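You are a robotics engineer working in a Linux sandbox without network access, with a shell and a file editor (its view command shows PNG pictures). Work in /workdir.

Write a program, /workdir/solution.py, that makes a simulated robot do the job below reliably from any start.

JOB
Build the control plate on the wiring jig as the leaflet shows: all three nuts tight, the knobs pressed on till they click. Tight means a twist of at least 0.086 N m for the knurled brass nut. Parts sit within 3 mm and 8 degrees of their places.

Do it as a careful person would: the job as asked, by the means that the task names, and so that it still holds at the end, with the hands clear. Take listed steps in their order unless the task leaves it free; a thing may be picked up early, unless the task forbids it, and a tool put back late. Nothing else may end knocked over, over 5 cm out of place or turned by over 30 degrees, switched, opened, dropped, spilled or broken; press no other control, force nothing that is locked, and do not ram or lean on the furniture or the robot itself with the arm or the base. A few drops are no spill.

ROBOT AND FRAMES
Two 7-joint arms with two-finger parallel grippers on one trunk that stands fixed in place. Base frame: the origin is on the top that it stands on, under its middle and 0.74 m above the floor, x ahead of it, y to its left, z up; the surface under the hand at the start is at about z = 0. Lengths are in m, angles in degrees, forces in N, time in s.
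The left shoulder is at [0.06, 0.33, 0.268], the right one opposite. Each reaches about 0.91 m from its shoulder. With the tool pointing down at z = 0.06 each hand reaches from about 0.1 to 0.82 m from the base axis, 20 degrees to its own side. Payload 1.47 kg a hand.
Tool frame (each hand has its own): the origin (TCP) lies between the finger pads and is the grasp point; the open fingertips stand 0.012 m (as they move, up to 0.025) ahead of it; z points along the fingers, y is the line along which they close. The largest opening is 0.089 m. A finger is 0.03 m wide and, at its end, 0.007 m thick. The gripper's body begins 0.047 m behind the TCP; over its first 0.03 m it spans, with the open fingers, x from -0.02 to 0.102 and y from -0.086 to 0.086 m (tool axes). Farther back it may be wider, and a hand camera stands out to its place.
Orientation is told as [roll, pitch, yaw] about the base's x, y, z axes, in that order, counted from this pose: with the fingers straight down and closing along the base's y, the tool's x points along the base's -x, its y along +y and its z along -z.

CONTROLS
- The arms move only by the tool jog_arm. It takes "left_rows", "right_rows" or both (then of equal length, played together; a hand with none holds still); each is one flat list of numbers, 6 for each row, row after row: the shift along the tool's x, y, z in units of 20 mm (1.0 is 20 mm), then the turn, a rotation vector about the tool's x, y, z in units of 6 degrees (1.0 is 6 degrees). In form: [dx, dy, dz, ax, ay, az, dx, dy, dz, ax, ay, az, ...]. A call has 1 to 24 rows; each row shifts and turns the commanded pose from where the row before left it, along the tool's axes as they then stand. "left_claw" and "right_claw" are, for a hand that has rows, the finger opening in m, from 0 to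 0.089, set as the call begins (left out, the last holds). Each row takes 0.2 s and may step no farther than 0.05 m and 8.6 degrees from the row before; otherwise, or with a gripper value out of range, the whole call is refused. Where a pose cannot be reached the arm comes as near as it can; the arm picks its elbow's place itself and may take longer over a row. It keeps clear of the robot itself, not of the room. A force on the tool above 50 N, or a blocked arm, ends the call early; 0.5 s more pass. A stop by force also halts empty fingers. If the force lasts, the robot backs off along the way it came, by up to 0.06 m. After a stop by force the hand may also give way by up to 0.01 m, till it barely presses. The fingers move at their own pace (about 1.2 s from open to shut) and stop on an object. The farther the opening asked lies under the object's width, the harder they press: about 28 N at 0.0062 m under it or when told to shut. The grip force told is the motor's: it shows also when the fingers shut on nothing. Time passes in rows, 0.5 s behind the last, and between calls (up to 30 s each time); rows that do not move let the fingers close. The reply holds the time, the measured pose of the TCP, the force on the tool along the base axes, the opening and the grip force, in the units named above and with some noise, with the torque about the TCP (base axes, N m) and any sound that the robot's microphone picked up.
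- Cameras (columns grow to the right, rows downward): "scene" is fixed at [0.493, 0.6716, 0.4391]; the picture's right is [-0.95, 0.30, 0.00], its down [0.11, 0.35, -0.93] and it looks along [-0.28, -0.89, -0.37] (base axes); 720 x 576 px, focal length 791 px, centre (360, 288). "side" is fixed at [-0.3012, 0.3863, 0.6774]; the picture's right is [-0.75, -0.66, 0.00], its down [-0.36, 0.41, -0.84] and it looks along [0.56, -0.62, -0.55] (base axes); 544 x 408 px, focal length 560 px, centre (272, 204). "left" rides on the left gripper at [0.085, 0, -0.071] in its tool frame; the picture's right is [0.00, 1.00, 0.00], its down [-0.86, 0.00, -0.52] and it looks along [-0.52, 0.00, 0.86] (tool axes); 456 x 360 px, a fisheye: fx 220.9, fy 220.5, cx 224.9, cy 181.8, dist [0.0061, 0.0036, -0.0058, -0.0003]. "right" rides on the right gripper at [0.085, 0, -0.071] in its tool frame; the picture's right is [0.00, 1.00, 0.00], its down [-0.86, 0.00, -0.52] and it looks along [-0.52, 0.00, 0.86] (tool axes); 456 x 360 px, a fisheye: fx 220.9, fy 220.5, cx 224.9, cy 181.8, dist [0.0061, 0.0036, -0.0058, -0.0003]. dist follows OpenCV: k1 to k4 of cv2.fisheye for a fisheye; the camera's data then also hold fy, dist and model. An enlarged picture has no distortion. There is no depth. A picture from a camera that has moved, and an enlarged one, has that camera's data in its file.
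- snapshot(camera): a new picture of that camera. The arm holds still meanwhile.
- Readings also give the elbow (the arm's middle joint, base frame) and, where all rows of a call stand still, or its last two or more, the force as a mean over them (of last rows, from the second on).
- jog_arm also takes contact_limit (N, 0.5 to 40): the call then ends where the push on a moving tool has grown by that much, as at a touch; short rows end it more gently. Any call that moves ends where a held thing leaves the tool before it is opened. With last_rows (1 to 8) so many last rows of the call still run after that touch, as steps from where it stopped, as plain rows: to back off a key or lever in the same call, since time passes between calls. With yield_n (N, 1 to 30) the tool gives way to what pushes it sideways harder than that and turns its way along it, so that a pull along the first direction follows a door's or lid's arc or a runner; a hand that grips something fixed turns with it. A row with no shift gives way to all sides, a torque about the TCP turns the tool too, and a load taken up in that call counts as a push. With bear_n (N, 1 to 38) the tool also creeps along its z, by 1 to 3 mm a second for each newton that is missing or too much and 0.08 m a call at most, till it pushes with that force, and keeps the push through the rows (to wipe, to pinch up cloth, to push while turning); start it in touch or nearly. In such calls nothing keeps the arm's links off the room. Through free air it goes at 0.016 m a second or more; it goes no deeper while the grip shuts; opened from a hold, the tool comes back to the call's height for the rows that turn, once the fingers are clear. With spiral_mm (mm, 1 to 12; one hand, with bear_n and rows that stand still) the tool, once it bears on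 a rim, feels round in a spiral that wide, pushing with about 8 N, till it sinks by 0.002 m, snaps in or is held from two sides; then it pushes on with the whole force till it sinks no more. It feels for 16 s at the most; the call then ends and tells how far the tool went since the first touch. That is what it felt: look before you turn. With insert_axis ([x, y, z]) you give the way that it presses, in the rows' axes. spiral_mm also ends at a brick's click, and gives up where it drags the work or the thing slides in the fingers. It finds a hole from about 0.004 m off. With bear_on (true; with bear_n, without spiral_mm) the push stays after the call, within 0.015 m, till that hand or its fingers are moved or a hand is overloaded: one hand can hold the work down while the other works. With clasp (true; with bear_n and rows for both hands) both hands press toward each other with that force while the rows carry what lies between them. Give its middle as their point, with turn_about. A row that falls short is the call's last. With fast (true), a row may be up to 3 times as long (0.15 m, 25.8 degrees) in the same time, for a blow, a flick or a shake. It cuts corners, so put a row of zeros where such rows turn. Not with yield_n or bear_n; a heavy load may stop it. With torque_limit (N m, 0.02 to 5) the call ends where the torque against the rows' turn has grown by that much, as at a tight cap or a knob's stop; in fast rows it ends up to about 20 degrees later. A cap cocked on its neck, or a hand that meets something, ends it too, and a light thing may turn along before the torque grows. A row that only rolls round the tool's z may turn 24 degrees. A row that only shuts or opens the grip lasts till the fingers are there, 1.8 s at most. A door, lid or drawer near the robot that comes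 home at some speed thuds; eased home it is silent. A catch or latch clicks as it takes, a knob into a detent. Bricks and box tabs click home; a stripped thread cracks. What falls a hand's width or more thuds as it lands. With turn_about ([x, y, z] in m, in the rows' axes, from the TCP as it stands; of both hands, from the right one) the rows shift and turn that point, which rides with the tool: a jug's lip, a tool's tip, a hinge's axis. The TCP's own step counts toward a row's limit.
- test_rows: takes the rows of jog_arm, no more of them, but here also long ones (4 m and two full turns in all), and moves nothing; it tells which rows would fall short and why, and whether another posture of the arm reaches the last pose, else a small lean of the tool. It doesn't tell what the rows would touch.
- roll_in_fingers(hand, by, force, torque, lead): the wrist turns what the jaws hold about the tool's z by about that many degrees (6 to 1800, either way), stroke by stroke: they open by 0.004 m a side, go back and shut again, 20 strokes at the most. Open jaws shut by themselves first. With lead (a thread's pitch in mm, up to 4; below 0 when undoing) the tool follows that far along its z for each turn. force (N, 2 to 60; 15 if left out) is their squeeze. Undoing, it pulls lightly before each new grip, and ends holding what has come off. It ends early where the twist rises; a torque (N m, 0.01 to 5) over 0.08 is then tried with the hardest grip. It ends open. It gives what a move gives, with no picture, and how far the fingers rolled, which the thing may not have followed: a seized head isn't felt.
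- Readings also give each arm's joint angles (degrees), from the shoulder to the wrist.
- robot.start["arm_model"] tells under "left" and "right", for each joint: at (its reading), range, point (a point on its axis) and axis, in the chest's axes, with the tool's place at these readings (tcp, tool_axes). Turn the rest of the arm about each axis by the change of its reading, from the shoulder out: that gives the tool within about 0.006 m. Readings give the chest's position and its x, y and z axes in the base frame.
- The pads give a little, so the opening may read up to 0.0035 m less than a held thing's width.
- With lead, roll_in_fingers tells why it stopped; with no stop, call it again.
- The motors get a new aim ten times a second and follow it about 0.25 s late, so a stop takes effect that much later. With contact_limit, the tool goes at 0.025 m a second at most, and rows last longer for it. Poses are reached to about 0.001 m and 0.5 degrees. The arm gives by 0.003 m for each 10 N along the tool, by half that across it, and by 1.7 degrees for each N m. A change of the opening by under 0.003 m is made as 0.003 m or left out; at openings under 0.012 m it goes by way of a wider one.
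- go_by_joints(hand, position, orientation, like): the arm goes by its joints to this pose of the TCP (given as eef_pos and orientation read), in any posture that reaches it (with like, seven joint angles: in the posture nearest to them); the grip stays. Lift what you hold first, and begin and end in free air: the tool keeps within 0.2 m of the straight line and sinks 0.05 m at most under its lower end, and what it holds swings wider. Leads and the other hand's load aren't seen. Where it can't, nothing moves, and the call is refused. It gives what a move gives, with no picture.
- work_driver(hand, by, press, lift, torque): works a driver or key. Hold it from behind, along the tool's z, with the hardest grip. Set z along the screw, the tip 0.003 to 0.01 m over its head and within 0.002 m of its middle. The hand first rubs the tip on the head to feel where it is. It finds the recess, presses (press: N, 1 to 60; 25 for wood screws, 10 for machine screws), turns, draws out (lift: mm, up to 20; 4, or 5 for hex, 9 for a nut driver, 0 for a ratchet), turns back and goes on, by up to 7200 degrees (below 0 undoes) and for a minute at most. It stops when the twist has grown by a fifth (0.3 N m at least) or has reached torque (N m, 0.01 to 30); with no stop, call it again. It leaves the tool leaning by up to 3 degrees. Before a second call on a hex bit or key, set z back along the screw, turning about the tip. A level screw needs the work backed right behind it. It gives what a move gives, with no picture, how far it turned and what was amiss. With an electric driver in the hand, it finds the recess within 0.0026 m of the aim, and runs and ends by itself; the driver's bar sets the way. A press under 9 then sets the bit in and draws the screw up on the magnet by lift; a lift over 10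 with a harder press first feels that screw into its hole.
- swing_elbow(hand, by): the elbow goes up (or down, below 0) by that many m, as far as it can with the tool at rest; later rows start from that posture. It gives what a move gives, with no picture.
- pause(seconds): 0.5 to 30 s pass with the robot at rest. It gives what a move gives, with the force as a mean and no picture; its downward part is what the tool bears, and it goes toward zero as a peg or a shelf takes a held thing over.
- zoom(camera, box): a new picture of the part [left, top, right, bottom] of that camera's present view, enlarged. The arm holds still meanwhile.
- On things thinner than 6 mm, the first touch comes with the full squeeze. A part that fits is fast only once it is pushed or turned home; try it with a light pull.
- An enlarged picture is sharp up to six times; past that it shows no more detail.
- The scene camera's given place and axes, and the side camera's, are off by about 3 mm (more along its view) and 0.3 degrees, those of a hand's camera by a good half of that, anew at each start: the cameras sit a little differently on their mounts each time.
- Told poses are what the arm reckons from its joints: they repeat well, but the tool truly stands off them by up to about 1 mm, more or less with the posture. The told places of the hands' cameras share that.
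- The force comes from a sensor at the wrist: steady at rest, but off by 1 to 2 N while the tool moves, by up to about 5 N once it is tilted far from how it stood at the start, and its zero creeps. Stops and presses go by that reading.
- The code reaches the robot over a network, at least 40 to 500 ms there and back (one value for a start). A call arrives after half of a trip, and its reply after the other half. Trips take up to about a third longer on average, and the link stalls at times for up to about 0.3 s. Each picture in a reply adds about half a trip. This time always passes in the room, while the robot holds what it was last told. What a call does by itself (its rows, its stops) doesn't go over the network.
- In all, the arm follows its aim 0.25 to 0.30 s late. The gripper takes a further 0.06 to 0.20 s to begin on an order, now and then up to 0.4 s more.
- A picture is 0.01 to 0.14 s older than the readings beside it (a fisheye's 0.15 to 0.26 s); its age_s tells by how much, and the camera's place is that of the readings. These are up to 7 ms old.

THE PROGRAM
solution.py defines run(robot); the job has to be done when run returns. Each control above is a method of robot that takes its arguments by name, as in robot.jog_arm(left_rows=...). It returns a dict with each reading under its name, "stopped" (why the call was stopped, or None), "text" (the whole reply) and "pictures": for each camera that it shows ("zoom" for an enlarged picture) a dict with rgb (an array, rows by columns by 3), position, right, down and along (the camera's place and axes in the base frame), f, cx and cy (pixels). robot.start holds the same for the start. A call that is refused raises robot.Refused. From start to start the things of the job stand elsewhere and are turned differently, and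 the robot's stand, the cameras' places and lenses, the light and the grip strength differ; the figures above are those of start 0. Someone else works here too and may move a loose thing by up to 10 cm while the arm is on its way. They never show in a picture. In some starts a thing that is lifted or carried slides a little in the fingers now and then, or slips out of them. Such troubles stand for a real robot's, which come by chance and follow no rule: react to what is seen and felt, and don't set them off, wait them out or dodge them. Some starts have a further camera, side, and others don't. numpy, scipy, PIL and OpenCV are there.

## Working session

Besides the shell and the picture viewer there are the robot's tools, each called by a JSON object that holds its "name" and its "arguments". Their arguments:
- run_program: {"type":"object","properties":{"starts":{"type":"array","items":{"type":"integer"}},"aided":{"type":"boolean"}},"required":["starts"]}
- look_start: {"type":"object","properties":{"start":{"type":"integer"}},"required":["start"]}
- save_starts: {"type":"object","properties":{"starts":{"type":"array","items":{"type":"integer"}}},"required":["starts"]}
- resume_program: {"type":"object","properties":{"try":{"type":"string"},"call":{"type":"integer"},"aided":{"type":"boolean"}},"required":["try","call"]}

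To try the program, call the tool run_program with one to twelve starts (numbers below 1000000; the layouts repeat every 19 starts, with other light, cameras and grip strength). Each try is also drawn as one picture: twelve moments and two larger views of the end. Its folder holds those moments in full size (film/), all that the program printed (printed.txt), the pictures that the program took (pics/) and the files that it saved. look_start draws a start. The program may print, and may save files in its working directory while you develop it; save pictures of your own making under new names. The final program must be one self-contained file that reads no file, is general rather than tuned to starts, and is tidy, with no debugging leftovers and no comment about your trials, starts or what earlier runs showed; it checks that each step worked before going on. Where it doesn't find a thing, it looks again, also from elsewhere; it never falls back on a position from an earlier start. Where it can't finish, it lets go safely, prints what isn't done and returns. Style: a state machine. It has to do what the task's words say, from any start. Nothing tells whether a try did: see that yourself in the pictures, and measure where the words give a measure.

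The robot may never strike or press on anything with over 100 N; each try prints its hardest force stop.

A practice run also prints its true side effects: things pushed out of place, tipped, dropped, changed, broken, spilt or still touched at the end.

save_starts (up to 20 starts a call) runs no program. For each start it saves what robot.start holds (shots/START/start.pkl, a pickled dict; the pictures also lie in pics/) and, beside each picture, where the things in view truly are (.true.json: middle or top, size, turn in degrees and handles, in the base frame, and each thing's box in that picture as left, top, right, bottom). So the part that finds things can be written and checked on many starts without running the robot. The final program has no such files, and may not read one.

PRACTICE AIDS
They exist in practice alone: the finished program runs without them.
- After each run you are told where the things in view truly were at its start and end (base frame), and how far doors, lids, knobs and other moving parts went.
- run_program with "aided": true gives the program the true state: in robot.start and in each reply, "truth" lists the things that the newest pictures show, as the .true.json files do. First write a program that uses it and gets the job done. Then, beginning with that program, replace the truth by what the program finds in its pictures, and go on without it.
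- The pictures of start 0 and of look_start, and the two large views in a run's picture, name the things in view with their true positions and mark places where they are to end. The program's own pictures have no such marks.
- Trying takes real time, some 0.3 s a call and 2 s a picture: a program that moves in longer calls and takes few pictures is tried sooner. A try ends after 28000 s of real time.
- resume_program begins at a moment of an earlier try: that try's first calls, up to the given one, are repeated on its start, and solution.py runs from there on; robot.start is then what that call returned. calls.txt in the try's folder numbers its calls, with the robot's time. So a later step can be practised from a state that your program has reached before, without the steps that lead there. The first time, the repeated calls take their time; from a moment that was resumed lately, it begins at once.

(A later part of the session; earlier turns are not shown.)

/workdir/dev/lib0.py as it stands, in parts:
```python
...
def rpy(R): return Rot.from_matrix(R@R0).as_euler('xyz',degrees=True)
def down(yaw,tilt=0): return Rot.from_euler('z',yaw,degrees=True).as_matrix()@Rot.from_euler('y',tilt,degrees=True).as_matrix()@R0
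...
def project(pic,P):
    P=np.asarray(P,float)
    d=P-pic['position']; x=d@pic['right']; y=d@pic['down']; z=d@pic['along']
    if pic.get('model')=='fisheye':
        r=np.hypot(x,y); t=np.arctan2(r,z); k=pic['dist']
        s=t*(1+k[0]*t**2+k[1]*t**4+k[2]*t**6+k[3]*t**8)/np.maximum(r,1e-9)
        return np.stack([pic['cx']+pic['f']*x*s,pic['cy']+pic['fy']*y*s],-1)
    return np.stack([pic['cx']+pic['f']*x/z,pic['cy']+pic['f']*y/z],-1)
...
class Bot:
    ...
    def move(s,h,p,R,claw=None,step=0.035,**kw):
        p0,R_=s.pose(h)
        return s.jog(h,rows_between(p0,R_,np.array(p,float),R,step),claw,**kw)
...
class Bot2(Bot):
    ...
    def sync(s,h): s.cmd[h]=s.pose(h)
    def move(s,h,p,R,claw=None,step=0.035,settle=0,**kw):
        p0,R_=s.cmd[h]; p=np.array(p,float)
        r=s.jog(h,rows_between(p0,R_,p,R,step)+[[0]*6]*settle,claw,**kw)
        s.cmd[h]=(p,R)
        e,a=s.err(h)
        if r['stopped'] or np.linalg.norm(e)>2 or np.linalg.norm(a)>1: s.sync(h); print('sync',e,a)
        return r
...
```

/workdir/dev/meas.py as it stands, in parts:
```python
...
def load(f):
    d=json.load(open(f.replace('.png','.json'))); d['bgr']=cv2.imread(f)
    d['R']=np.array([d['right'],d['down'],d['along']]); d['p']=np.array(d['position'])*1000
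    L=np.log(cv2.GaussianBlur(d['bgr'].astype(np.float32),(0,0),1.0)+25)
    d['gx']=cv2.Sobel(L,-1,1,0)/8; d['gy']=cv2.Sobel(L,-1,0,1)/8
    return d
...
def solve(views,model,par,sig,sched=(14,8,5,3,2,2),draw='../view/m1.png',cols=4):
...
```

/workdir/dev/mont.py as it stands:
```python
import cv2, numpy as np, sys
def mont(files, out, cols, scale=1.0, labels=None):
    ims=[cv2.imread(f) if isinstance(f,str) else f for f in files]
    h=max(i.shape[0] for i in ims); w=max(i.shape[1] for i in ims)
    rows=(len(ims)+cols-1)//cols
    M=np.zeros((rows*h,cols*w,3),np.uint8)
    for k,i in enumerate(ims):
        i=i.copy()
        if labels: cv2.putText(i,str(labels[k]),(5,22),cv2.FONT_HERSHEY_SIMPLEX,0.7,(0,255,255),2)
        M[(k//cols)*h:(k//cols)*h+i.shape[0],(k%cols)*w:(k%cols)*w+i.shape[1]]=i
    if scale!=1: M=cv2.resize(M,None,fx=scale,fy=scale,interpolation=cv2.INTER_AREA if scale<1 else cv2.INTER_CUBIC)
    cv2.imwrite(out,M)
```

View /workdir/view/m1.png

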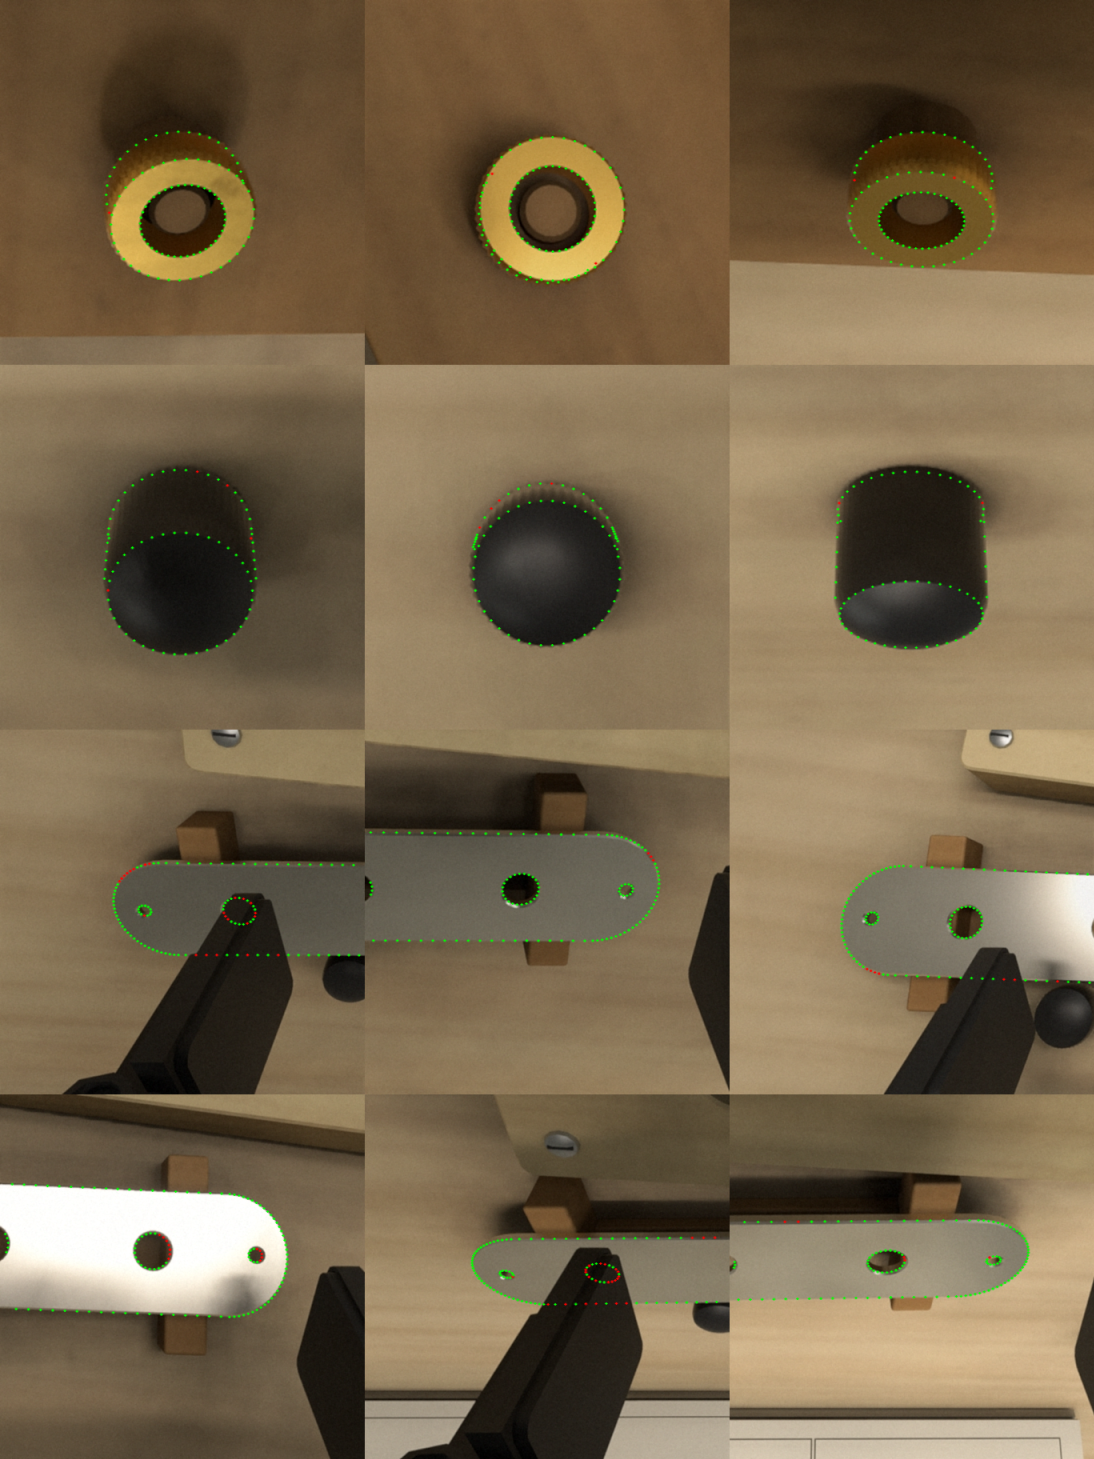

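{"name": "run_program", "arguments": {"starts": [0]}}

```text
start 0: the program ran to its end; ended at 133 s after 68 calls; force stops 0; side effects: none; picture: runs/006_start0/film.png
truly, at the start (base frame, m): control pot middle [0.162, -0.144, 0.017], turned 150.0 degrees; control pot middle [0.438, 0.035, 0.017], turned 178.0 degrees; control pot middle [0.362, 0.151, 0.017], turned 81.0 degrees; control plate middle [0.387, -0.115, 0.015], turned -85.0 degrees; knurled brass nut middle [0.18, -0.25, 0.024], turned 91.0 degrees; black dome knob middle [0.416, -0.124, 0.009], turned -134.0 degrees; knurled brass nut middle [0.229, -0.249, 0.024], turned 91.0 degrees; black dome knob middle [0.46, -0.348, 0.009], turned -23.0 degrees; knurled brass nut middle [0.279, -0.249, 0.024], turned 91.0 degrees; black dome knob middle [0.18, -0.089, 0.009], turned 29.0 degrees; control plate leaflet middle [0.603, -0.174, 0.133], turned -88.0 degrees; plate rest middle [0.387, -0.115, 0.007], turned -85.0 degrees; knob board middle [0.23, -0.277, 0.013], turned -89.0 degrees; pole piece middle [0.394, 0.296, 0.021], turned -90.0 degrees; pole piece middle [0.362, 0.296, 0.021], turned -90.0 degrees; pole piece middle [0.33, 0.296, 0.021], turned -90.0 degrees
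truly, at the end (base frame, m): control pot middle [0.162, -0.144, 0.017], turned 150.0 degrees; control pot middle [0.301, -0.07, 0.03], turned -89.0 degrees; control pot middle [0.296, -0.025, 0.031], turned -91.0 degrees; control plate middle [0.387, -0.115, 0.015], turned -85.0 degrees; knurled brass nut middle [0.18, -0.25, 0.024], turned 91.0 degrees; black dome knob middle [0.416, -0.124, 0.009], turned -134.0 degrees; knurled brass nut middle [0.229, -0.249, 0.024], turned 91.0 degrees; black dome knob middle [0.46, -0.348, 0.009], turned -23.0 degrees; knurled brass nut middle [0.279, -0.249, 0.024], turned 91.0 degrees; black dome knob middle [0.18, -0.089, 0.009], turned 29.0 degrees; plate rest middle [0.387, -0.115, 0.007], turned -85.0 degrees; knob board middle [0.23, -0.277, 0.013], turned -89.0 degrees; control plate leaflet middle [0.603, -0.174, 0.133], turned -88.0 degrees; pole piece middle [0.298, 0.296, 0.021], turned -90.0 degrees; pole piece middle [0.33, 0.296, 0.021], turned -90.0 degrees; pole piece middle [0.266, 0.296, 0.021], turned -90.0 degrees
d 41.2 left p=[0.3047, -0.2417, 0.0659] o=[0.0, 0.1, 0.0] F=[-0.4, -0.4, 0.3] T=[0.06, -0.05, 0.0] w=0.0 g=23.0 t=45.4
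sync [ 44.7  58.3 -24.1] [0.  0.1 0. ]
sync [25.7  7.3 -1.1] [0.  0.1 0. ]
sync [20.   5.3 19. ] [0.  0.1 0. ]
nut 36.3 left p=[0.299, -0.2437, 0.061] o=[0.0, 0.1, 0.0] F=[-0.3, -0.3, 0.0] T=[0.05, -0.04, -0.01] w=0.0 g=22.4 t=52.0
sync [ 19.9   5.3 -29. ] [0.  0.1 0. ]
STOP stopped in row 10 (left hand): the force on the tool changed by as much as was asked; the commanded pose now lies on the row's line, as far along as the tool got
sync [ 0.1 -0.3  9.8] [0.  0.1 0. ]
knob 18.1 left p=[0.1801, -0.0893, 0.0428] o=[0.0, 0.1, 0.0] F=[-0.1, -0.5, 0.8] T=[0.07, -0.01, -0.01] w=0.0 g=22.3 t=58.2
(array([ 0. ,  0.9, -0.4]), array([-0.23, -0.17, -0.1 ]))
grip left p=[0.358, 0.1534, 0.0401] o=[0.2, 0.2, 170.9] F=[-0.4, -0.5, 0.4] T=[0.07, -0.06, 0.0] w=0.009 g=27.7 t=69.0
(array([-0.4,  1.4, -0.8]), array([-0.1, -0.1,  0.1]))
STOP stopped in row 4 (left hand): the force on the tool changed by as much as was asked; the commanded pose now lies on the row's line, as far along as the tool got
sync [-0.2  0.4 23.6] [-0.1 -0.1  0.1]
down left p=[0.3057, -0.0241, 0.0621] o=[-0.1, -0.1, 0.1] F=[-0.2, -0.7, 0.5] T=[0.06, -0.05, 0.0] w=0.009 g=27.8 t=79.0
(array([-0.5,  0. ,  0.6]), array([-0.2 ,  0.01,  0.1 ]))
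grip left p=[0.438, 0.0304, 0.0412] o=[0.0, -0.2, -91.9] F=[-0.2, -0.5, 0.1] T=[0.07, -0.02, 0.0] w=0.009 g=27.6 t=93.7
(array([-0.2, -0.1, -0.7]), array([-0.1, -0. ,  0.3]))
STOP stopped in row 7 (left hand): the force on the tool changed by as much as was asked; the commanded pose now lies on the row's line, as far along as the tool got
sync [-0.1 -0.2 15.6] [-0.   0.1  0.3]
down left p=[0.3058, -0.0697, 0.0541] o=[0.0, 0.1, 0.3] F=[-0.5, -0.4, 0.5] T=[0.11, -0.06, 0.0] w=0.009 g=28.2 t=107.0
sync [ 6.2  7.6 -0.4] [ 0.17 -0.1  -3.1 ]
sync [  6.2   7.8 104.9] [ 0.17 -0.1  -3.2 ]
(array([0., 0., 0.]), array([0., 0., 0.]))
grip left p=[0.1662, -0.1405, 0.1456] o=[-0.2, 0.1, 146.8] F=[-0.3, -0.4, 0.2] T=[0.07, -0.05, 0.0] w=0.0 g=23.0 t=117.7
sync [ 6.2  7.8 45.6] [ 0.12 -0.19 -3.2 ]
(array([-0.5,  0.3,  1.1]), array([0. , 0. , 0.3]))
STOP stopped in row 10 (left hand): the force on the tool changed by as much as was asked; the commanded pose now lies on the row's line, as far along as the tool got
sync [-0.4 -0.4  7.8] [0.  0.  0.3]
down left p=[0.3055, -0.1149, 0.0463] o=[0.0, 0.0, -89.7] F=[-0.4, 0.0, 0.7] T=[0.05, -0.04, 0.0] w=0.0 g=23.0 t=130.5
```

```bash
cd /workdir; grep -v '^sync\|^STOP' runs/006_start0/printed.txt | head -8| cut -c1-120; cd dev;  python3 -c "
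from mont import *
import glob
F=sorted(glob.glob('../runs/006_start0/pics/*_zoom.png')); L=[f.split('/')[-1][:3] for f in F]; print(L)
mont(F[:6],'../view/m1.png',3,0.9,L)
"
```

```text
table -0.2 left p=[0.3065, 0.0694, 0.0245] o=[0.1, -0.2, 0.0] F=[0.1, -0.2, 0.4] T=[0.03, 0.0, 0.0] w=0.0 g=22.8 t=6.8
jig 21.8 left p=[0.3058, -0.1449, 0.0465] o=[-0.1, 0.1, 0.0] F=[-0.5, 0.3, 1.1] T=[0.04, -0.05, 0.01] w=0.0 g=22.6 t=13.
floor 14.0 left p=[0.3004, -0.0691, 0.0387] o=[-0.1, 0.2, 0.0] F=[-0.6, 0.1, 0.7] T=[0.05, -0.03, 0.02] w=0.0 g=22.2 t=1
pot 33.2 left p=[0.3577, 0.1528, 0.0579] o=[0.1, -0.1, 0.0] F=[-0.4, -0.1, 0.6] T=[0.07, -0.03, 0.0] w=0.0 g=21.6 t=25.9
plate 16.3 left p=[0.388, -0.1353, 0.041] o=[0.1, -0.1, 0.0] F=[0.0, -0.4, 0.7] T=[0.04, -0.02, 0.01] w=0.0 g=22.1 t=32.
board 41.2 left p=[0.3047, -0.2417, 0.0659] o=[0.0, 0.1, 0.0] F=[-0.4, -0.4, 0.3] T=[0.06, -0.05, 0.0] w=0.0 g=23.0 t=45
nut 36.3 left p=[0.299, -0.2437, 0.061] o=[0.0, 0.1, 0.0] F=[-0.3, -0.3, 0.0] T=[0.05, -0.04, -0.01] w=0.0 g=22.4 t=52.0
knob 18.1 left p=[0.1801, -0.0893, 0.0428] o=[0.0, 0.1, 0.0] F=[-0.1, -0.5, 0.8] T=[0.07, -0.01, -0.01] w=0.0 g=22.3 t=5
['040', '047', '052', '058', '066', '070', '075', '083', '087']
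```

View /workdir/view/m1.png

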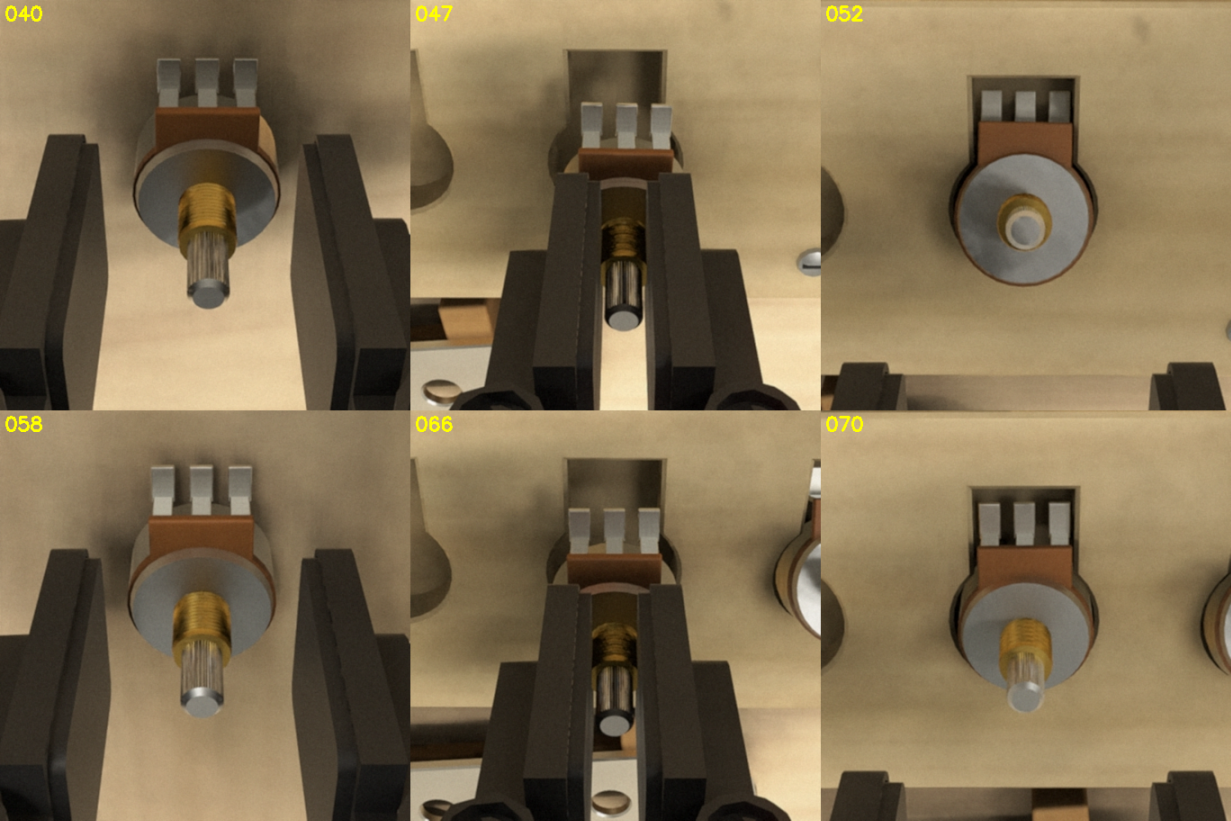

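View /workdir/runs/006_start0/film.png

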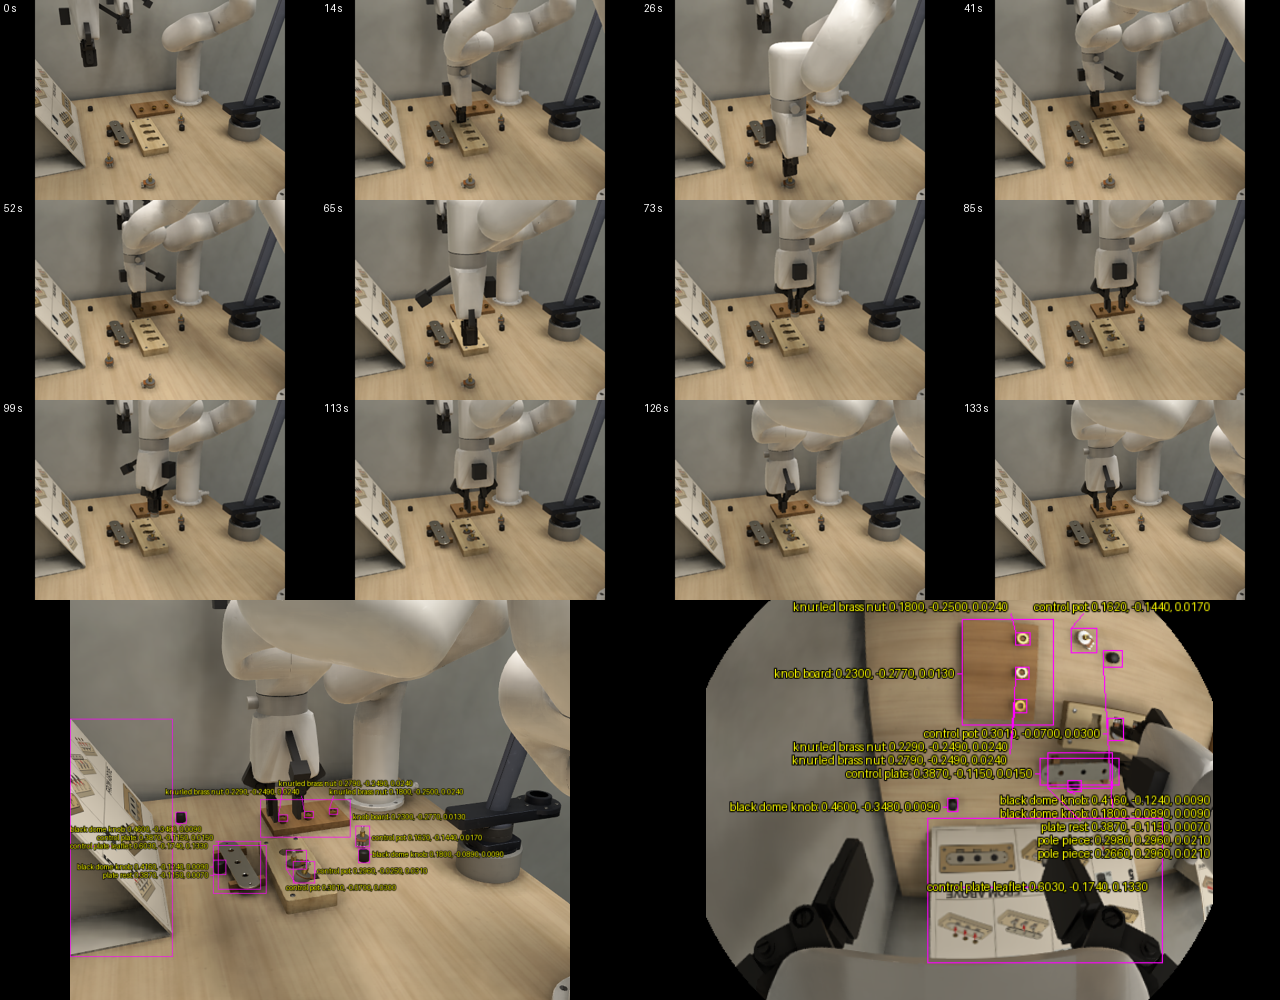

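```bash
cd /workdir
cat > dev/topdown.py <<'E'
import pickle,sys,numpy as np,cv2
from lib0 import project
from mont import mont
out=[];L=[]
for s in map(int,sys.argv[2:]):
    d=pickle.load(open(f'../shots/{s}/start.pkl','rb')); p=d['pictures'][sys.argv[1]]
    xs=np.arange(0.8,-0.2,-0.0025); ys=np.arange(0.3,-0.8,-0.0025)
    X,Y=np.meshgrid(xs,ys,indexing='ij'); u=project(p,np.stack([X,Y,0*X],-1)).astype(np.float32)
    im=cv2.remap(p['rgb'][...,::-1].copy(),u[...,0],u[...,1],cv2.INTER_LINEAR)
    for y in (-0.4,-0.5,-0.6): c=int((0.3-y)/0.0025); im[::4,c]=(0,0,255)
    for x in (0,0.5): c=int((0.8-x)/0.0025); im[c,::4]=(0,0,255)
    out.append(im);L.append(s)
mont(out,'../view/m1.png',4,1,L)
E
cd dev; python3 topdown.py right 0 1 2 3 5 7 9 11 13 16 17 18
```

```text
(no output)
```

View /workdir/view/m1.png

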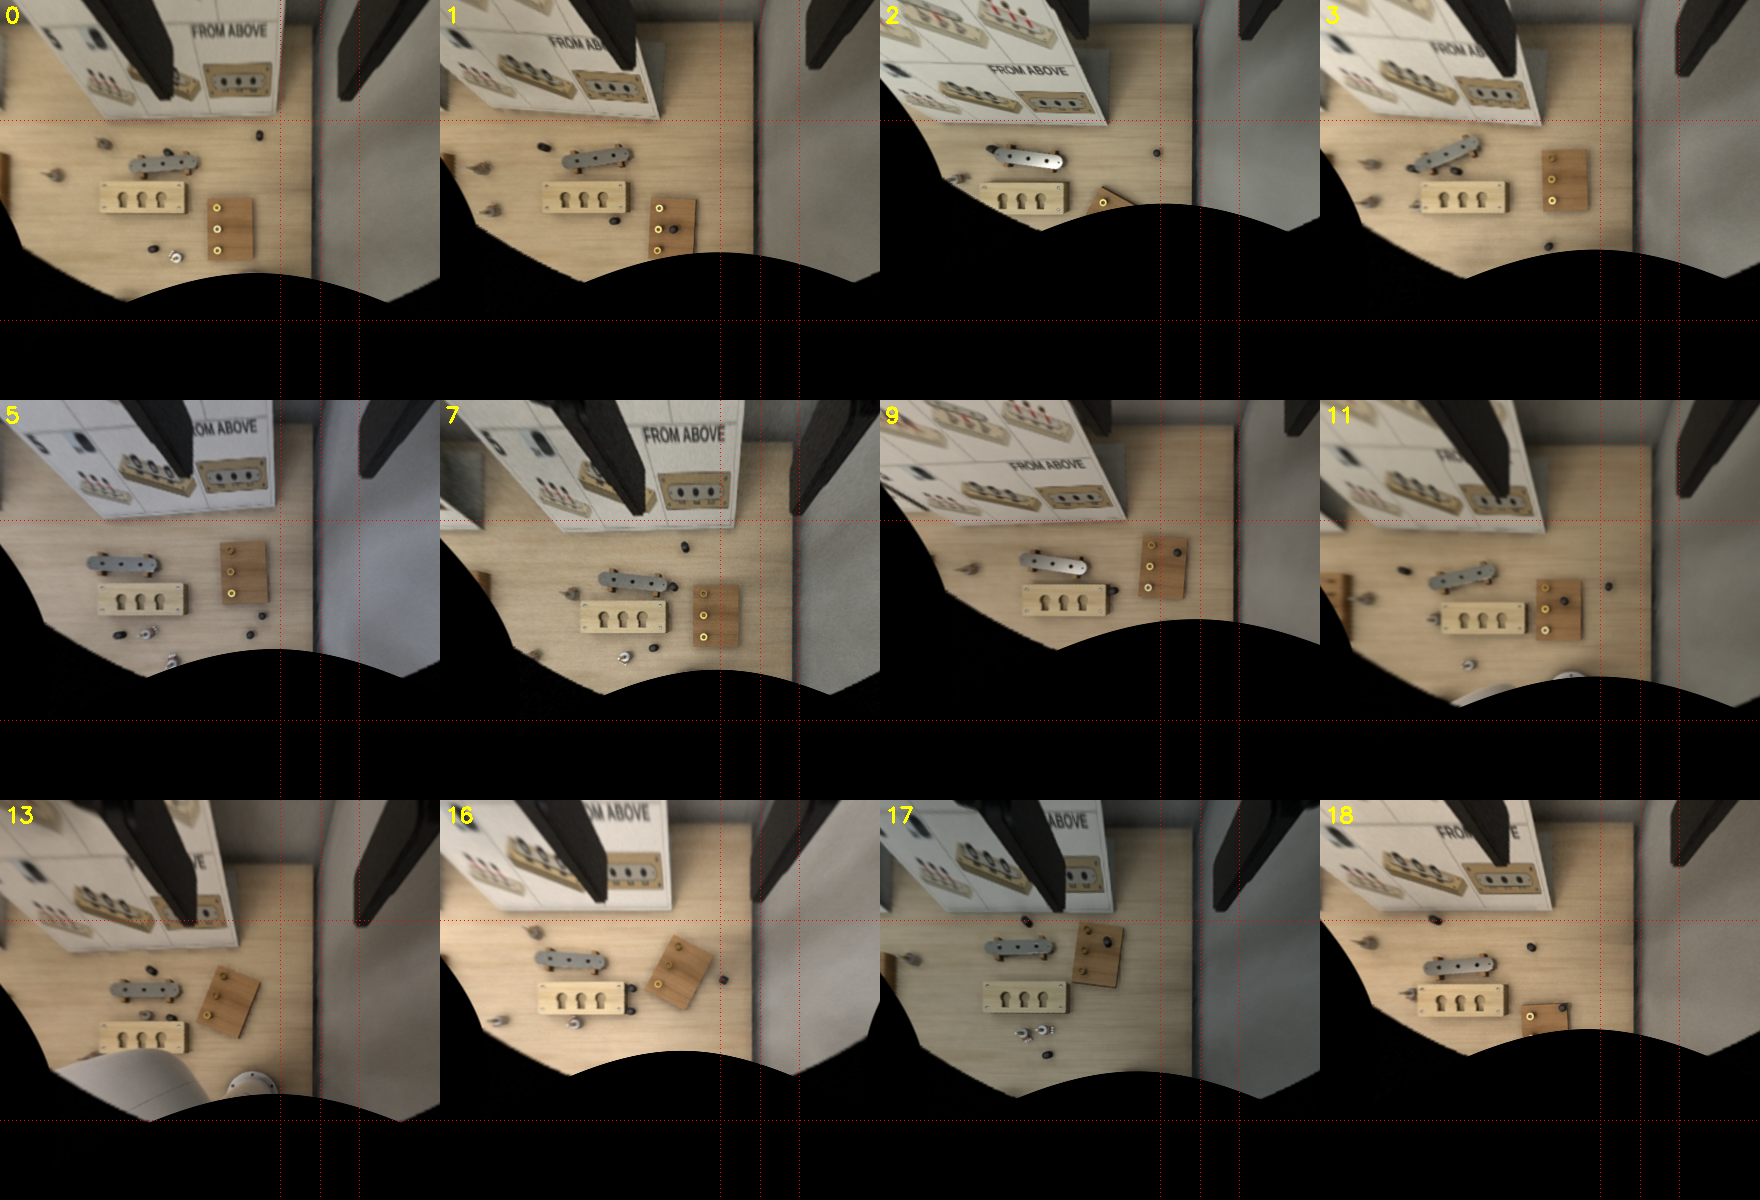

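```bash
cd /workdir/dev; python3 - <<'E'
import pickle,numpy as np,cv2
from mont import mont
def ray(s,u,v,c='scene'):
    p=pickle.load(open(f'../shots/{s}/start.pkl','rb'))['pictures'][c]
    d=p['along']+p['right']*(u-p['cx'])/p['f']+p['down']*(v-p['cy'])/p['f']; return p['position'],d/np.linalg.norm(d)
k=1/0.85
# switch centre in montage coordinates
obs=[(1,533*k,60*k),(4,(470)*k,(535-490)*k),(5,(1210-612)*k,(515-490)*k)]
A=np.zeros((3,3));b=np.zeros(3)
for s,u,v in obs:
    o,d=ray(s,u,v); M=np.eye(3)-np.outer(d,d); A+=M;b+=M@o
print('switch',np.linalg.solve(A,b))
for (u,v) in ((1620-1224,330),(1690-1224,485)):
    o,d=ray(3,u*k,v*k); print('floor edge',o+d*(-0.74-o[2])/d[2])
mont([f'../shots/{i}/pics/000_side.png' for i in (1,3,7,9,13,16)],'../view/m1.png',3,1,[1,3,7,9,13,16])
for s in range(19):
    d=pickle.load(open(f'../shots/{s}/start.pkl','rb')); print(s,d['right_joint angles'],d['right_elbow'],d['left_joint angles'],d['pictures']['side']['position'])
E
```

```text
switch [-0.41237977 -0.53704967  0.45387127]
floor edge [ 0.02045509 -0.60412959 -0.74      ]
floor edge [-0.6968834  -0.62847197 -0.74      ]
0 [-65.6, -63.0, 35.3, 137.8, 31.4, 98.8, 137.5] [-0.012, -0.097, 0.4389] [33.9, 12.4, 9.1, 92.9, -2.0, 74.8, -136.6] [-0.3012  0.3863  0.6774]
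1 [-54.3, -39.2, 30.3, 129.7, 18.6, 85.6, 148.5] [-0.0058, -0.1927, 0.5239] [10.4, 14.5, 25.8, 98.1, -6.7, 68.9, -142.1] [0.4982 0.3542 0.8588]
2 [-60.8, -14.3, 45.1, 117.0, 10.6, 73.4, 160.4] [0.075, -0.2802, 0.561] [35.2, -7.5, 5.9, 110.2, 0.8, 77.4, -139.0] [-0.0228 -0.1398  0.9981]
3 [-88.4, -61.6, 46.4, 129.6, 40.2, 99.5, 126.0] [0.0909, -0.0881, 0.4391] [35.7, -6.5, 6.2, 107.7, 0.7, 78.7, -138.4] [0.2445 0.4592 0.749 ]
4 [-54.6, -37.7, 37.0, 123.6, 21.6, 88.2, 155.5] [0.0008, -0.1929, 0.525] [25.5, 3.1, 9.8, 109.6, -0.6, 67.4, -144.3] [0.0219 0.1124 0.9699]
5 [-48.3, -37.8, 28.6, 133.3, 17.3, 81.4, 152.3] [-0.0171, -0.2058, 0.5282] [27.9, 11.0, 14.6, 87.4, -2.8, 82.0, -137.3] [-0.5658  0.5106  0.7647]
6 [-49.7, -37.7, 41.5, 133.4, 24.5, 77.7, 159.8] [-0.009, -0.1952, 0.524] [25.1, 6.1, 13.6, 95.3, -1.4, 78.9, -141.1] [-0.121   0.3247  0.7554]
7 [-58.1, -55.4, 31.0, 147.5, 25.2, 84.3, 138.1] [-0.031, -0.133, 0.4712] [32.8, 16.9, 13.8, 91.4, -4.2, 72.2, -132.7] [0.01   0.0636 0.968 ]
8 [-52.2, -43.3, 29.2, 127.4, 19.4, 91.9, 150.7] [-0.0231, -0.1819, 0.5131] [33.8, 11.4, 8.6, 88.9, -1.7, 79.8, -137.4] [0.0286 0.0979 0.9425]
9 [-67.5, -14.0, 40.2, 110.2, 9.2, 80.8, 150.4] [0.0789, -0.2872, 0.5621] [45.0, 5.5, 5.2, 97.8, -0.5, 76.7, -129.8] [-0.0601  0.2241  0.8716]
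10 [-61.6, -64.2, 34.4, 145.4, 30.7, 93.7, 137.2] [-0.03, -0.1011, 0.435] [27.7, 10.4, 14.5, 89.7, -2.6, 80.2, -137.6] [ 0.1057 -0.1385  1.0037]
11 [-62.1, -53.4, 28.6, 135.6, 22.6, 93.9, 137.6] [-0.0149, -0.1349, 0.4801] [43.8, 3.4, 4.7, 101.3, -0.2, 75.3, -131.3] [ 0.0399 -0.0068  1.0075]
12 [-60.8, -61.1, 25.6, 137.9, 22.6, 99.8, 136.3] [-0.0339, -0.1151, 0.4509] [28.4, 10.4, 13.6, 92.7, -2.5, 77.2, -137.6] [-0.257   0.2966  0.7799]
13 [-55.6, -63.6, 22.2, 147.0, 19.9, 94.5, 136.3] [-0.06, -0.12, 0.4418] [30.3, 18.6, 11.9, 94.6, -4.0, 67.2, -136.8] [ 0.0167 -0.1029  1.0245]
14 [-58.0, -35.2, 31.3, 122.7, 17.5, 88.4, 147.9] [0.013, -0.2031, 0.533] [28.1, 11.3, 14.7, 85.0, -2.8, 84.1, -137.0] [ 0.1282 -0.0781  1.0221]
15 [-56.7, -54.7, 27.7, 141.0, 22.3, 90.3, 140.3] [-0.036, -0.139, 0.475] [11.8, 20.9, 27.6, 86.0, -10.0, 75.5, -139.7] [-0.0085 -0.0311  0.9537]
16 [-57.9, -57.9, 45.1, 142.2, 36.9, 87.0, 147.9] [-0.03, -0.1171, 0.4551] [12.2, 15.7, 25.4, 86.8, -6.8, 79.1, -141.9] [-0.0939  0.4631  1.1226]
17 [-60.1, -61.8, 35.3, 142.6, 30.4, 93.5, 140.6] [-0.0319, -0.1091, 0.4441] [19.3, 17.6, 21.3, 80.8, -6.3, 82.7, -139.4] [ 0.0409 -0.0468  0.9694]
18 [-54.4, -32.5, 39.0, 130.9, 20.4, 76.2, 154.9] [0.0149, -0.2109, 0.5371] [24.1, 5.6, 13.6, 104.7, -1.5, 69.8, -141.7] [0.4842 0.7136 1.0011]
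```

View /workdir/view/m1.png

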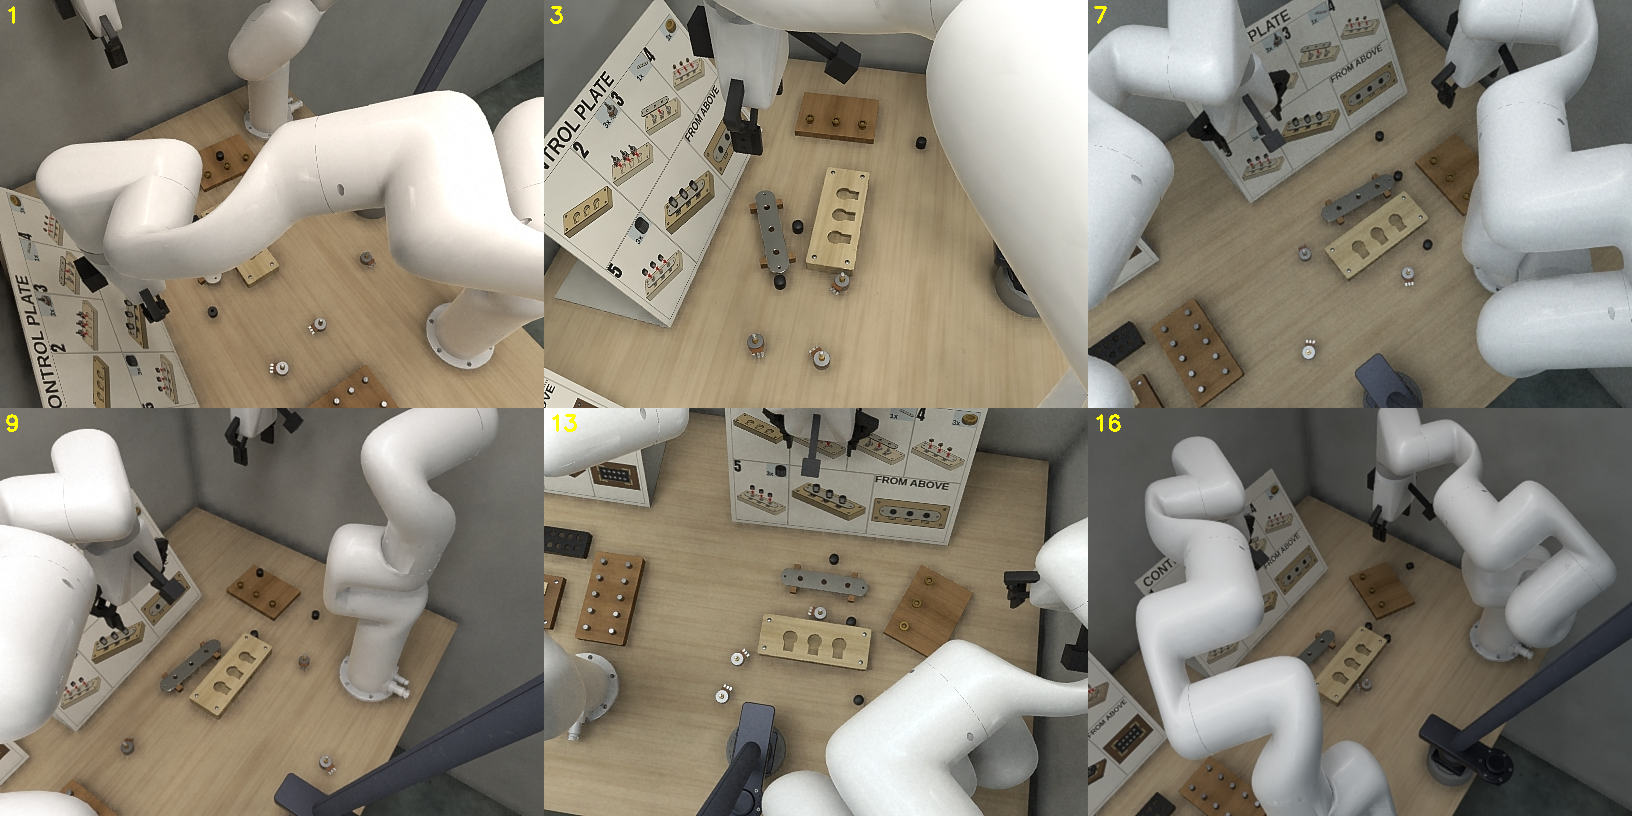

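```bash
cd /workdir/dev; cat > kin.py <<'E'
import numpy as np,pickle
from scipy.spatial.transform import Rotation as Rot
from lib0 import *
class Kin:
    def __init__(s,m,chest=(0,0,0.268)):
        s.at=np.array(m['at']);s.lim=np.array(m['range']);s.pt=np.array(m['point'])+chest;s.ax=np.array(m['axis']);s.ax/=np.linalg.norm(s.ax,axis=1)[:,None]
        s.tcp=np.array(m['tcp'])+chest;s.R=np.array(m['tool_axes']).T
    def fk(s,q):
        R=np.eye(3);t=np.zeros(3);P=[];A=[]
        for i in range(7):
            p=R@s.pt[i]+t;a=R@s.ax[i];P.append(p);A.append(a)
            M=Rot.from_rotvec(a*np.radians(q[i]-s.at[i])).as_matrix();R=M@R;t=M@(t-p)+p
        return R@s.tcp+t,R@s.R,np.array(P),np.array(A)
    def ik(s,p,R,q,pref=None,n=80):
        q=np.array(q,float)
        for _ in range(n):
            x,Rx,P,A=s.fk(q);e=np.r_[p-x,0.3*Rot.from_matrix(R@Rx.T).as_rotvec()]
            J=np.vstack([np.cross(A,x-P).T,0.3*A.T]);Ji=J.T@np.linalg.inv(J@J.T+1e-5*np.eye(6));d=np.degrees(Ji@e)
            if pref is not None: d+=(np.eye(7)-Ji@J)@(np.array([0,0,-q[2],0,-q[4],0,0])*0.3)
            q=np.clip(q+d*min(1,15/max(abs(d).max(),1e-9)),s.lim[:,0],s.lim[:,1])
        return q,np.linalg.norm(e)
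if __name__=='__main__':
    d=pickle.load(open('../shots/0/start.pkl','rb')); np.set_printoptions(precision=3,suppress=True,linewidth=150)
    K={h:Kin(d['arm_model'][h]) for h in('left','right')}
    print(K['left'].fk([35.1,-2.3,15.5,161.1,1.7,21.2,-130.9])[0])
    for h in K:
        for q in ([0,0,0,90,0,90,0],[30,0,0,90,0,90,0],[0,-60,0,150,0,90,0],[0,-40,0,160,0,60,0],[0,0,0,181,0,0,0]):
            x,R,P,A=K[h].fk(q);print(h,q,x,rpy(R),'elbow',P[3],'wrist',P[5])
E
python3 kin.py
```

```text
[0.26  0.09  0.024]
left [0, 0, 0, 90, 0, 90, 0] [0.531 0.33  0.392] [   0.004    0.004 -179.999] elbow [0.112 0.33  0.561] wrist [0.455 0.33  0.639]
left [30, 0, 0, 90, 0, 90, 0] [0.468 0.095 0.392] [  0.004   0.004 150.001] elbow [0.105 0.304 0.561] wrist [0.402 0.133 0.639]
left [0, -60, 0, 150, 0, 90, 0] [0.251 0.33  0.291] [   0.007    0.004 -179.999] elbow [-0.168  0.33   0.46 ] wrist [0.175 0.33  0.537]
left [0, -40, 0, 160, 0, 60, 0] [0.323 0.33  0.175] [   0.004    0.004 -179.995] elbow [-0.088  0.33   0.526] wrist [0.247 0.33  0.422]
left [0, 0, 0, 181, 0, 0, 0] [ 0.256  0.33  -0.031] [  -0.005   -0.996 -179.992] elbow [0.112 0.33  0.561] wrist [0.184 0.33  0.217]
right [0, 0, 0, 90, 0, 90, 0] [ 0.531 -0.33   0.392] [  0.005  -0.002 179.997] elbow [ 0.113 -0.33   0.561] wrist [ 0.455 -0.33   0.638]
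right [30, 0, 0, 90, 0, 90, 0] [ 0.468 -0.095  0.392] [   0.005   -0.002 -150.003] elbow [ 0.106 -0.304  0.561] wrist [ 0.402 -0.132  0.638]
right [0, -60, 0, 150, 0, 90, 0] [ 0.251 -0.33   0.291] [  0.002  -0.002 179.997] elbow [-0.167 -0.33   0.46 ] wrist [ 0.175 -0.33   0.537]
right [0, -40, 0, 160, 0, 60, 0] [ 0.323 -0.33   0.175] [  0.     -0.002 179.998] elbow [-0.088 -0.33   0.526] wrist [ 0.247 -0.33   0.422]
right [0, 0, 0, 181, 0, 0, 0] [ 0.256 -0.33  -0.031] [ -0.004  -1.002 179.998] elbow [ 0.113 -0.33   0.561] wrist [ 0.184 -0.33   0.217]
```

```bash
cd /workdir; cat > solution.py <<'E'
import sys; sys.path.insert(0,'/workdir/dev')
from lib0 import *
from kin import Kin
def run(robot):
    b=Bot2(robot); K={h:Kin(robot.start['arm_model'][h]) for h in('left','right')}
    np.set_printoptions(precision=3,suppress=True,linewidth=150)
    def joints(h,q):
        p,R,_,_=K[h].fk(q); r=robot.go_by_joints(hand=h,position=list(map(float,p)),orientation=list(map(float,rpy(R))),like=q); b.last=r; b.sync(h); print(h,q,p,rpy(R),r[h+'_joint angles'],r['clock'],r['stopped'])
    def test(h,pts,y0):
        p0,R_=b.cmd[h]; why=set()
        for x,y in pts:
            o=''
            for yaw in range(0,360,30):
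                yy=y0+(yaw-y0+180)%360-180 
                A=np.array([x,y,0.14]); Rm=down((y0+yy)/2)
                def seg(p,R,p1,R1): return [list(R.T@(p1-p)/0.02)+list(np.degrees(Rot.from_matrix(R.T@R1).as_rotvec())/6)]
                M=(p0+A)/2
                rows=seg(p0,R_,M,Rm)+seg(M,Rm,A,down(yy))+seg(A,down(yy),A-[0,0,0.11],down(yy))
                r=robot.test_rows(**{h+'_rows':[float(v) for q in rows for v in q]})
                ok=r['text'].startswith('every'); o+=('%4d'%yaw if ok else '   .')
                if not ok and len(why)<5 and (yaw==90 or yaw==0): why.add((x,y,yaw,r['text'][:420]))
            print(h,(x,y),o)
        for w in why: print(w)
    b.move('right',[0.3,-0.3,0.4],down(0))
    joints('right',[0,-55,0,95,0,140,90])
    joints('left',[50,-10,0,130,0,60,0])
    test('left',[(0.186,-0.331),(0.124,-0.217),(0.038,-0.108),(0.104,0.114),(0.086,0.077),(0.092,0.018),(0.18,-0.25),(0.3,-0.33),(0.42,-0.27),(0.2,0.15)],130)
    joints('left',[0,-55,0,95,0,140,-90])
    joints('right',[35,-10,0,130,0,60,0])
    test('right',[(0.038,-0.108),(0.104,0.114),(0.092,0.018),(0.24,-0.41),(0.26,-0.354),(0.28,-0.25),(0.3,-0.33),(0.42,-0.44),(0.2,-0.1)],-145)
E
```

```text
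(no output)
```

{"name": "run_program", "arguments": {"starts": [0]}}

```text
start 0: the program crashed; ended at 23 s after 124 calls; force stops 0; side effects: none; picture: runs/007_start0/film.png
truly, at the start (base frame, m): control pot middle [0.162, -0.144, 0.017], turned 150.0 degrees; control pot middle [0.438, 0.035, 0.017], turned 178.0 degrees; control pot middle [0.362, 0.151, 0.017], turned 81.0 degrees; control plate middle [0.387, -0.115, 0.015], turned -85.0 degrees; knurled brass nut middle [0.18, -0.25, 0.024], turned 91.0 degrees; black dome knob middle [0.416, -0.124, 0.009], turned -134.0 degrees; knurled brass nut middle [0.229, -0.249, 0.024], turned 91.0 degrees; black dome knob middle [0.46, -0.348, 0.009], turned -23.0 degrees; knurled brass nut middle [0.279, -0.249, 0.024], turned 91.0 degrees; black dome knob middle [0.18, -0.089, 0.009], turned 29.0 degrees; control plate leaflet middle [0.603, -0.174, 0.133], turned -88.0 degrees; plate rest middle [0.387, -0.115, 0.007], turned -85.0 degrees; knob board middle [0.23, -0.277, 0.013], turned -89.0 degrees; pole piece middle [0.394, 0.296, 0.021], turned -90.0 degrees; pole piece middle [0.362, 0.296, 0.021], turned -90.0 degrees; pole piece middle [0.33, 0.296, 0.021], turned -90.0 degrees
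truly, at the end (base frame, m): control pot middle [0.162, -0.144, 0.017], turned 150.0 degrees; control pot middle [0.438, 0.035, 0.017], turned 178.0 degrees; control pot middle [0.362, 0.151, 0.017], turned 81.0 degrees; control plate middle [0.387, -0.115, 0.015], turned -85.0 degrees; knurled brass nut middle [0.18, -0.25, 0.024], turned 91.0 degrees; black dome knob middle [0.416, -0.124, 0.009], turned -134.0 degrees; knurled brass nut middle [0.229, -0.249, 0.024], turned 91.0 degrees; black dome knob middle [0.46, -0.348, 0.009], turned -23.0 degrees; knurled brass nut middle [0.279, -0.249, 0.024], turned 91.0 degrees; black dome knob middle [0.18, -0.089, 0.009], turned 29.0 degrees; plate rest middle [0.387, -0.115, 0.007], turned -85.0 degrees; pole piece middle [0.33, 0.296, 0.021], turned -90.0 degrees; pole piece middle [0.298, 0.296, 0.021], turned -90.0 degrees; pole piece middle [0.362, 0.296, 0.021], turned -90.0 degrees; pole piece middle [0.266, 0.296, 0.021], turned -90.0 degrees; pole piece middle [0.394, 0.296, 0.021], turned -90.0 degrees
10 240 270   . 330
left (0.086, 0.077)    0   .  60  90 120 150 180 210 240 270   . 330
left (0.092, 0.018)    .   .   .   .   . 150 180 210   .   .   . 330
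left (0.18, -0.25)    .   .   .  90   .   . 180 210 240 270   .   .
left (0.3, -0.33)    0  30  60  90 120 150 180 210 240 270 300 330
left (0.42, -0.27)    0  30  60  90 120 150 180 210 240 270 300 330
left (0.2, 0.15)    0  30  60  90 120 150 180 210 240 270 300 330
(0.038, -0.108, 90, 'left hand would fall short: row 2 (row 2: the arm would meet the other arm; short by 0.041 m and 5.0 degrees; another posture of the arm reaches the last pose)')
(0.124, -0.217, 90, 'left hand would fall short: row 2, 3 (row 2: the arm would meet the other arm; short by 0.041 m and 5.0 degrees; no clear posture reaches the last pose from here; it does with the tool turned by [-11.0, 11.0, 0.0] degrees about the base axes)')
(0.186, -0.331, 0, 'left hand would fall short: row 2, 3 (row 2: the arm would meet the other arm; short by 0.09 m and 30.0 degrees; no clear posture reaches the last pose from here)')
(0.124, -0.217, 0, 'left hand would fall short: row 2, 3 (row 2: the arm would meet the other arm; short by 0.099 m and 40.0 degrees; no clear posture reaches the last pose from here; it does with the tool turned by [-11.0, 11.0, 0.0] degrees about the base axes)')
(0.186, -0.331, 90, 'left hand would fall short: row 2, 3 (row 2: the arm would meet the other arm; short by 0.048 m and 5.0 degrees; no clear posture reaches the last pose from here)')
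Traceback (most recent call last):
  File "solution.py", line 28, in run
    joints('left',[0,-55,0,95,0,140,-90])
    ~~~~~~^^^^^^^^^^^^^^^^^^^^^^^^^^^^^^^
  File "solution.py", line 8, in joints
    p,R,_,_=K[h].fk(q); r=robot.go_by_joints(hand=h,position=list(map(float,p)),orientation=list(map(float,rpy(R))),like=q); b.last=r; b.sync(h); print(h,q,p,rpy(R),r[h+'_joint angles'],r['clock'],r['stopped'])
                          ~~~~~~~~~~~~~~~~~~^^^^^^^^^^^^^^^^^^^^^^^^^^^^^^^^^^^^^^^^^^^^^^^^^^^^^^^^^^^^^^^^^^^^^^^^^^^^^^^
Refused: it found no way there; nothing moved
```

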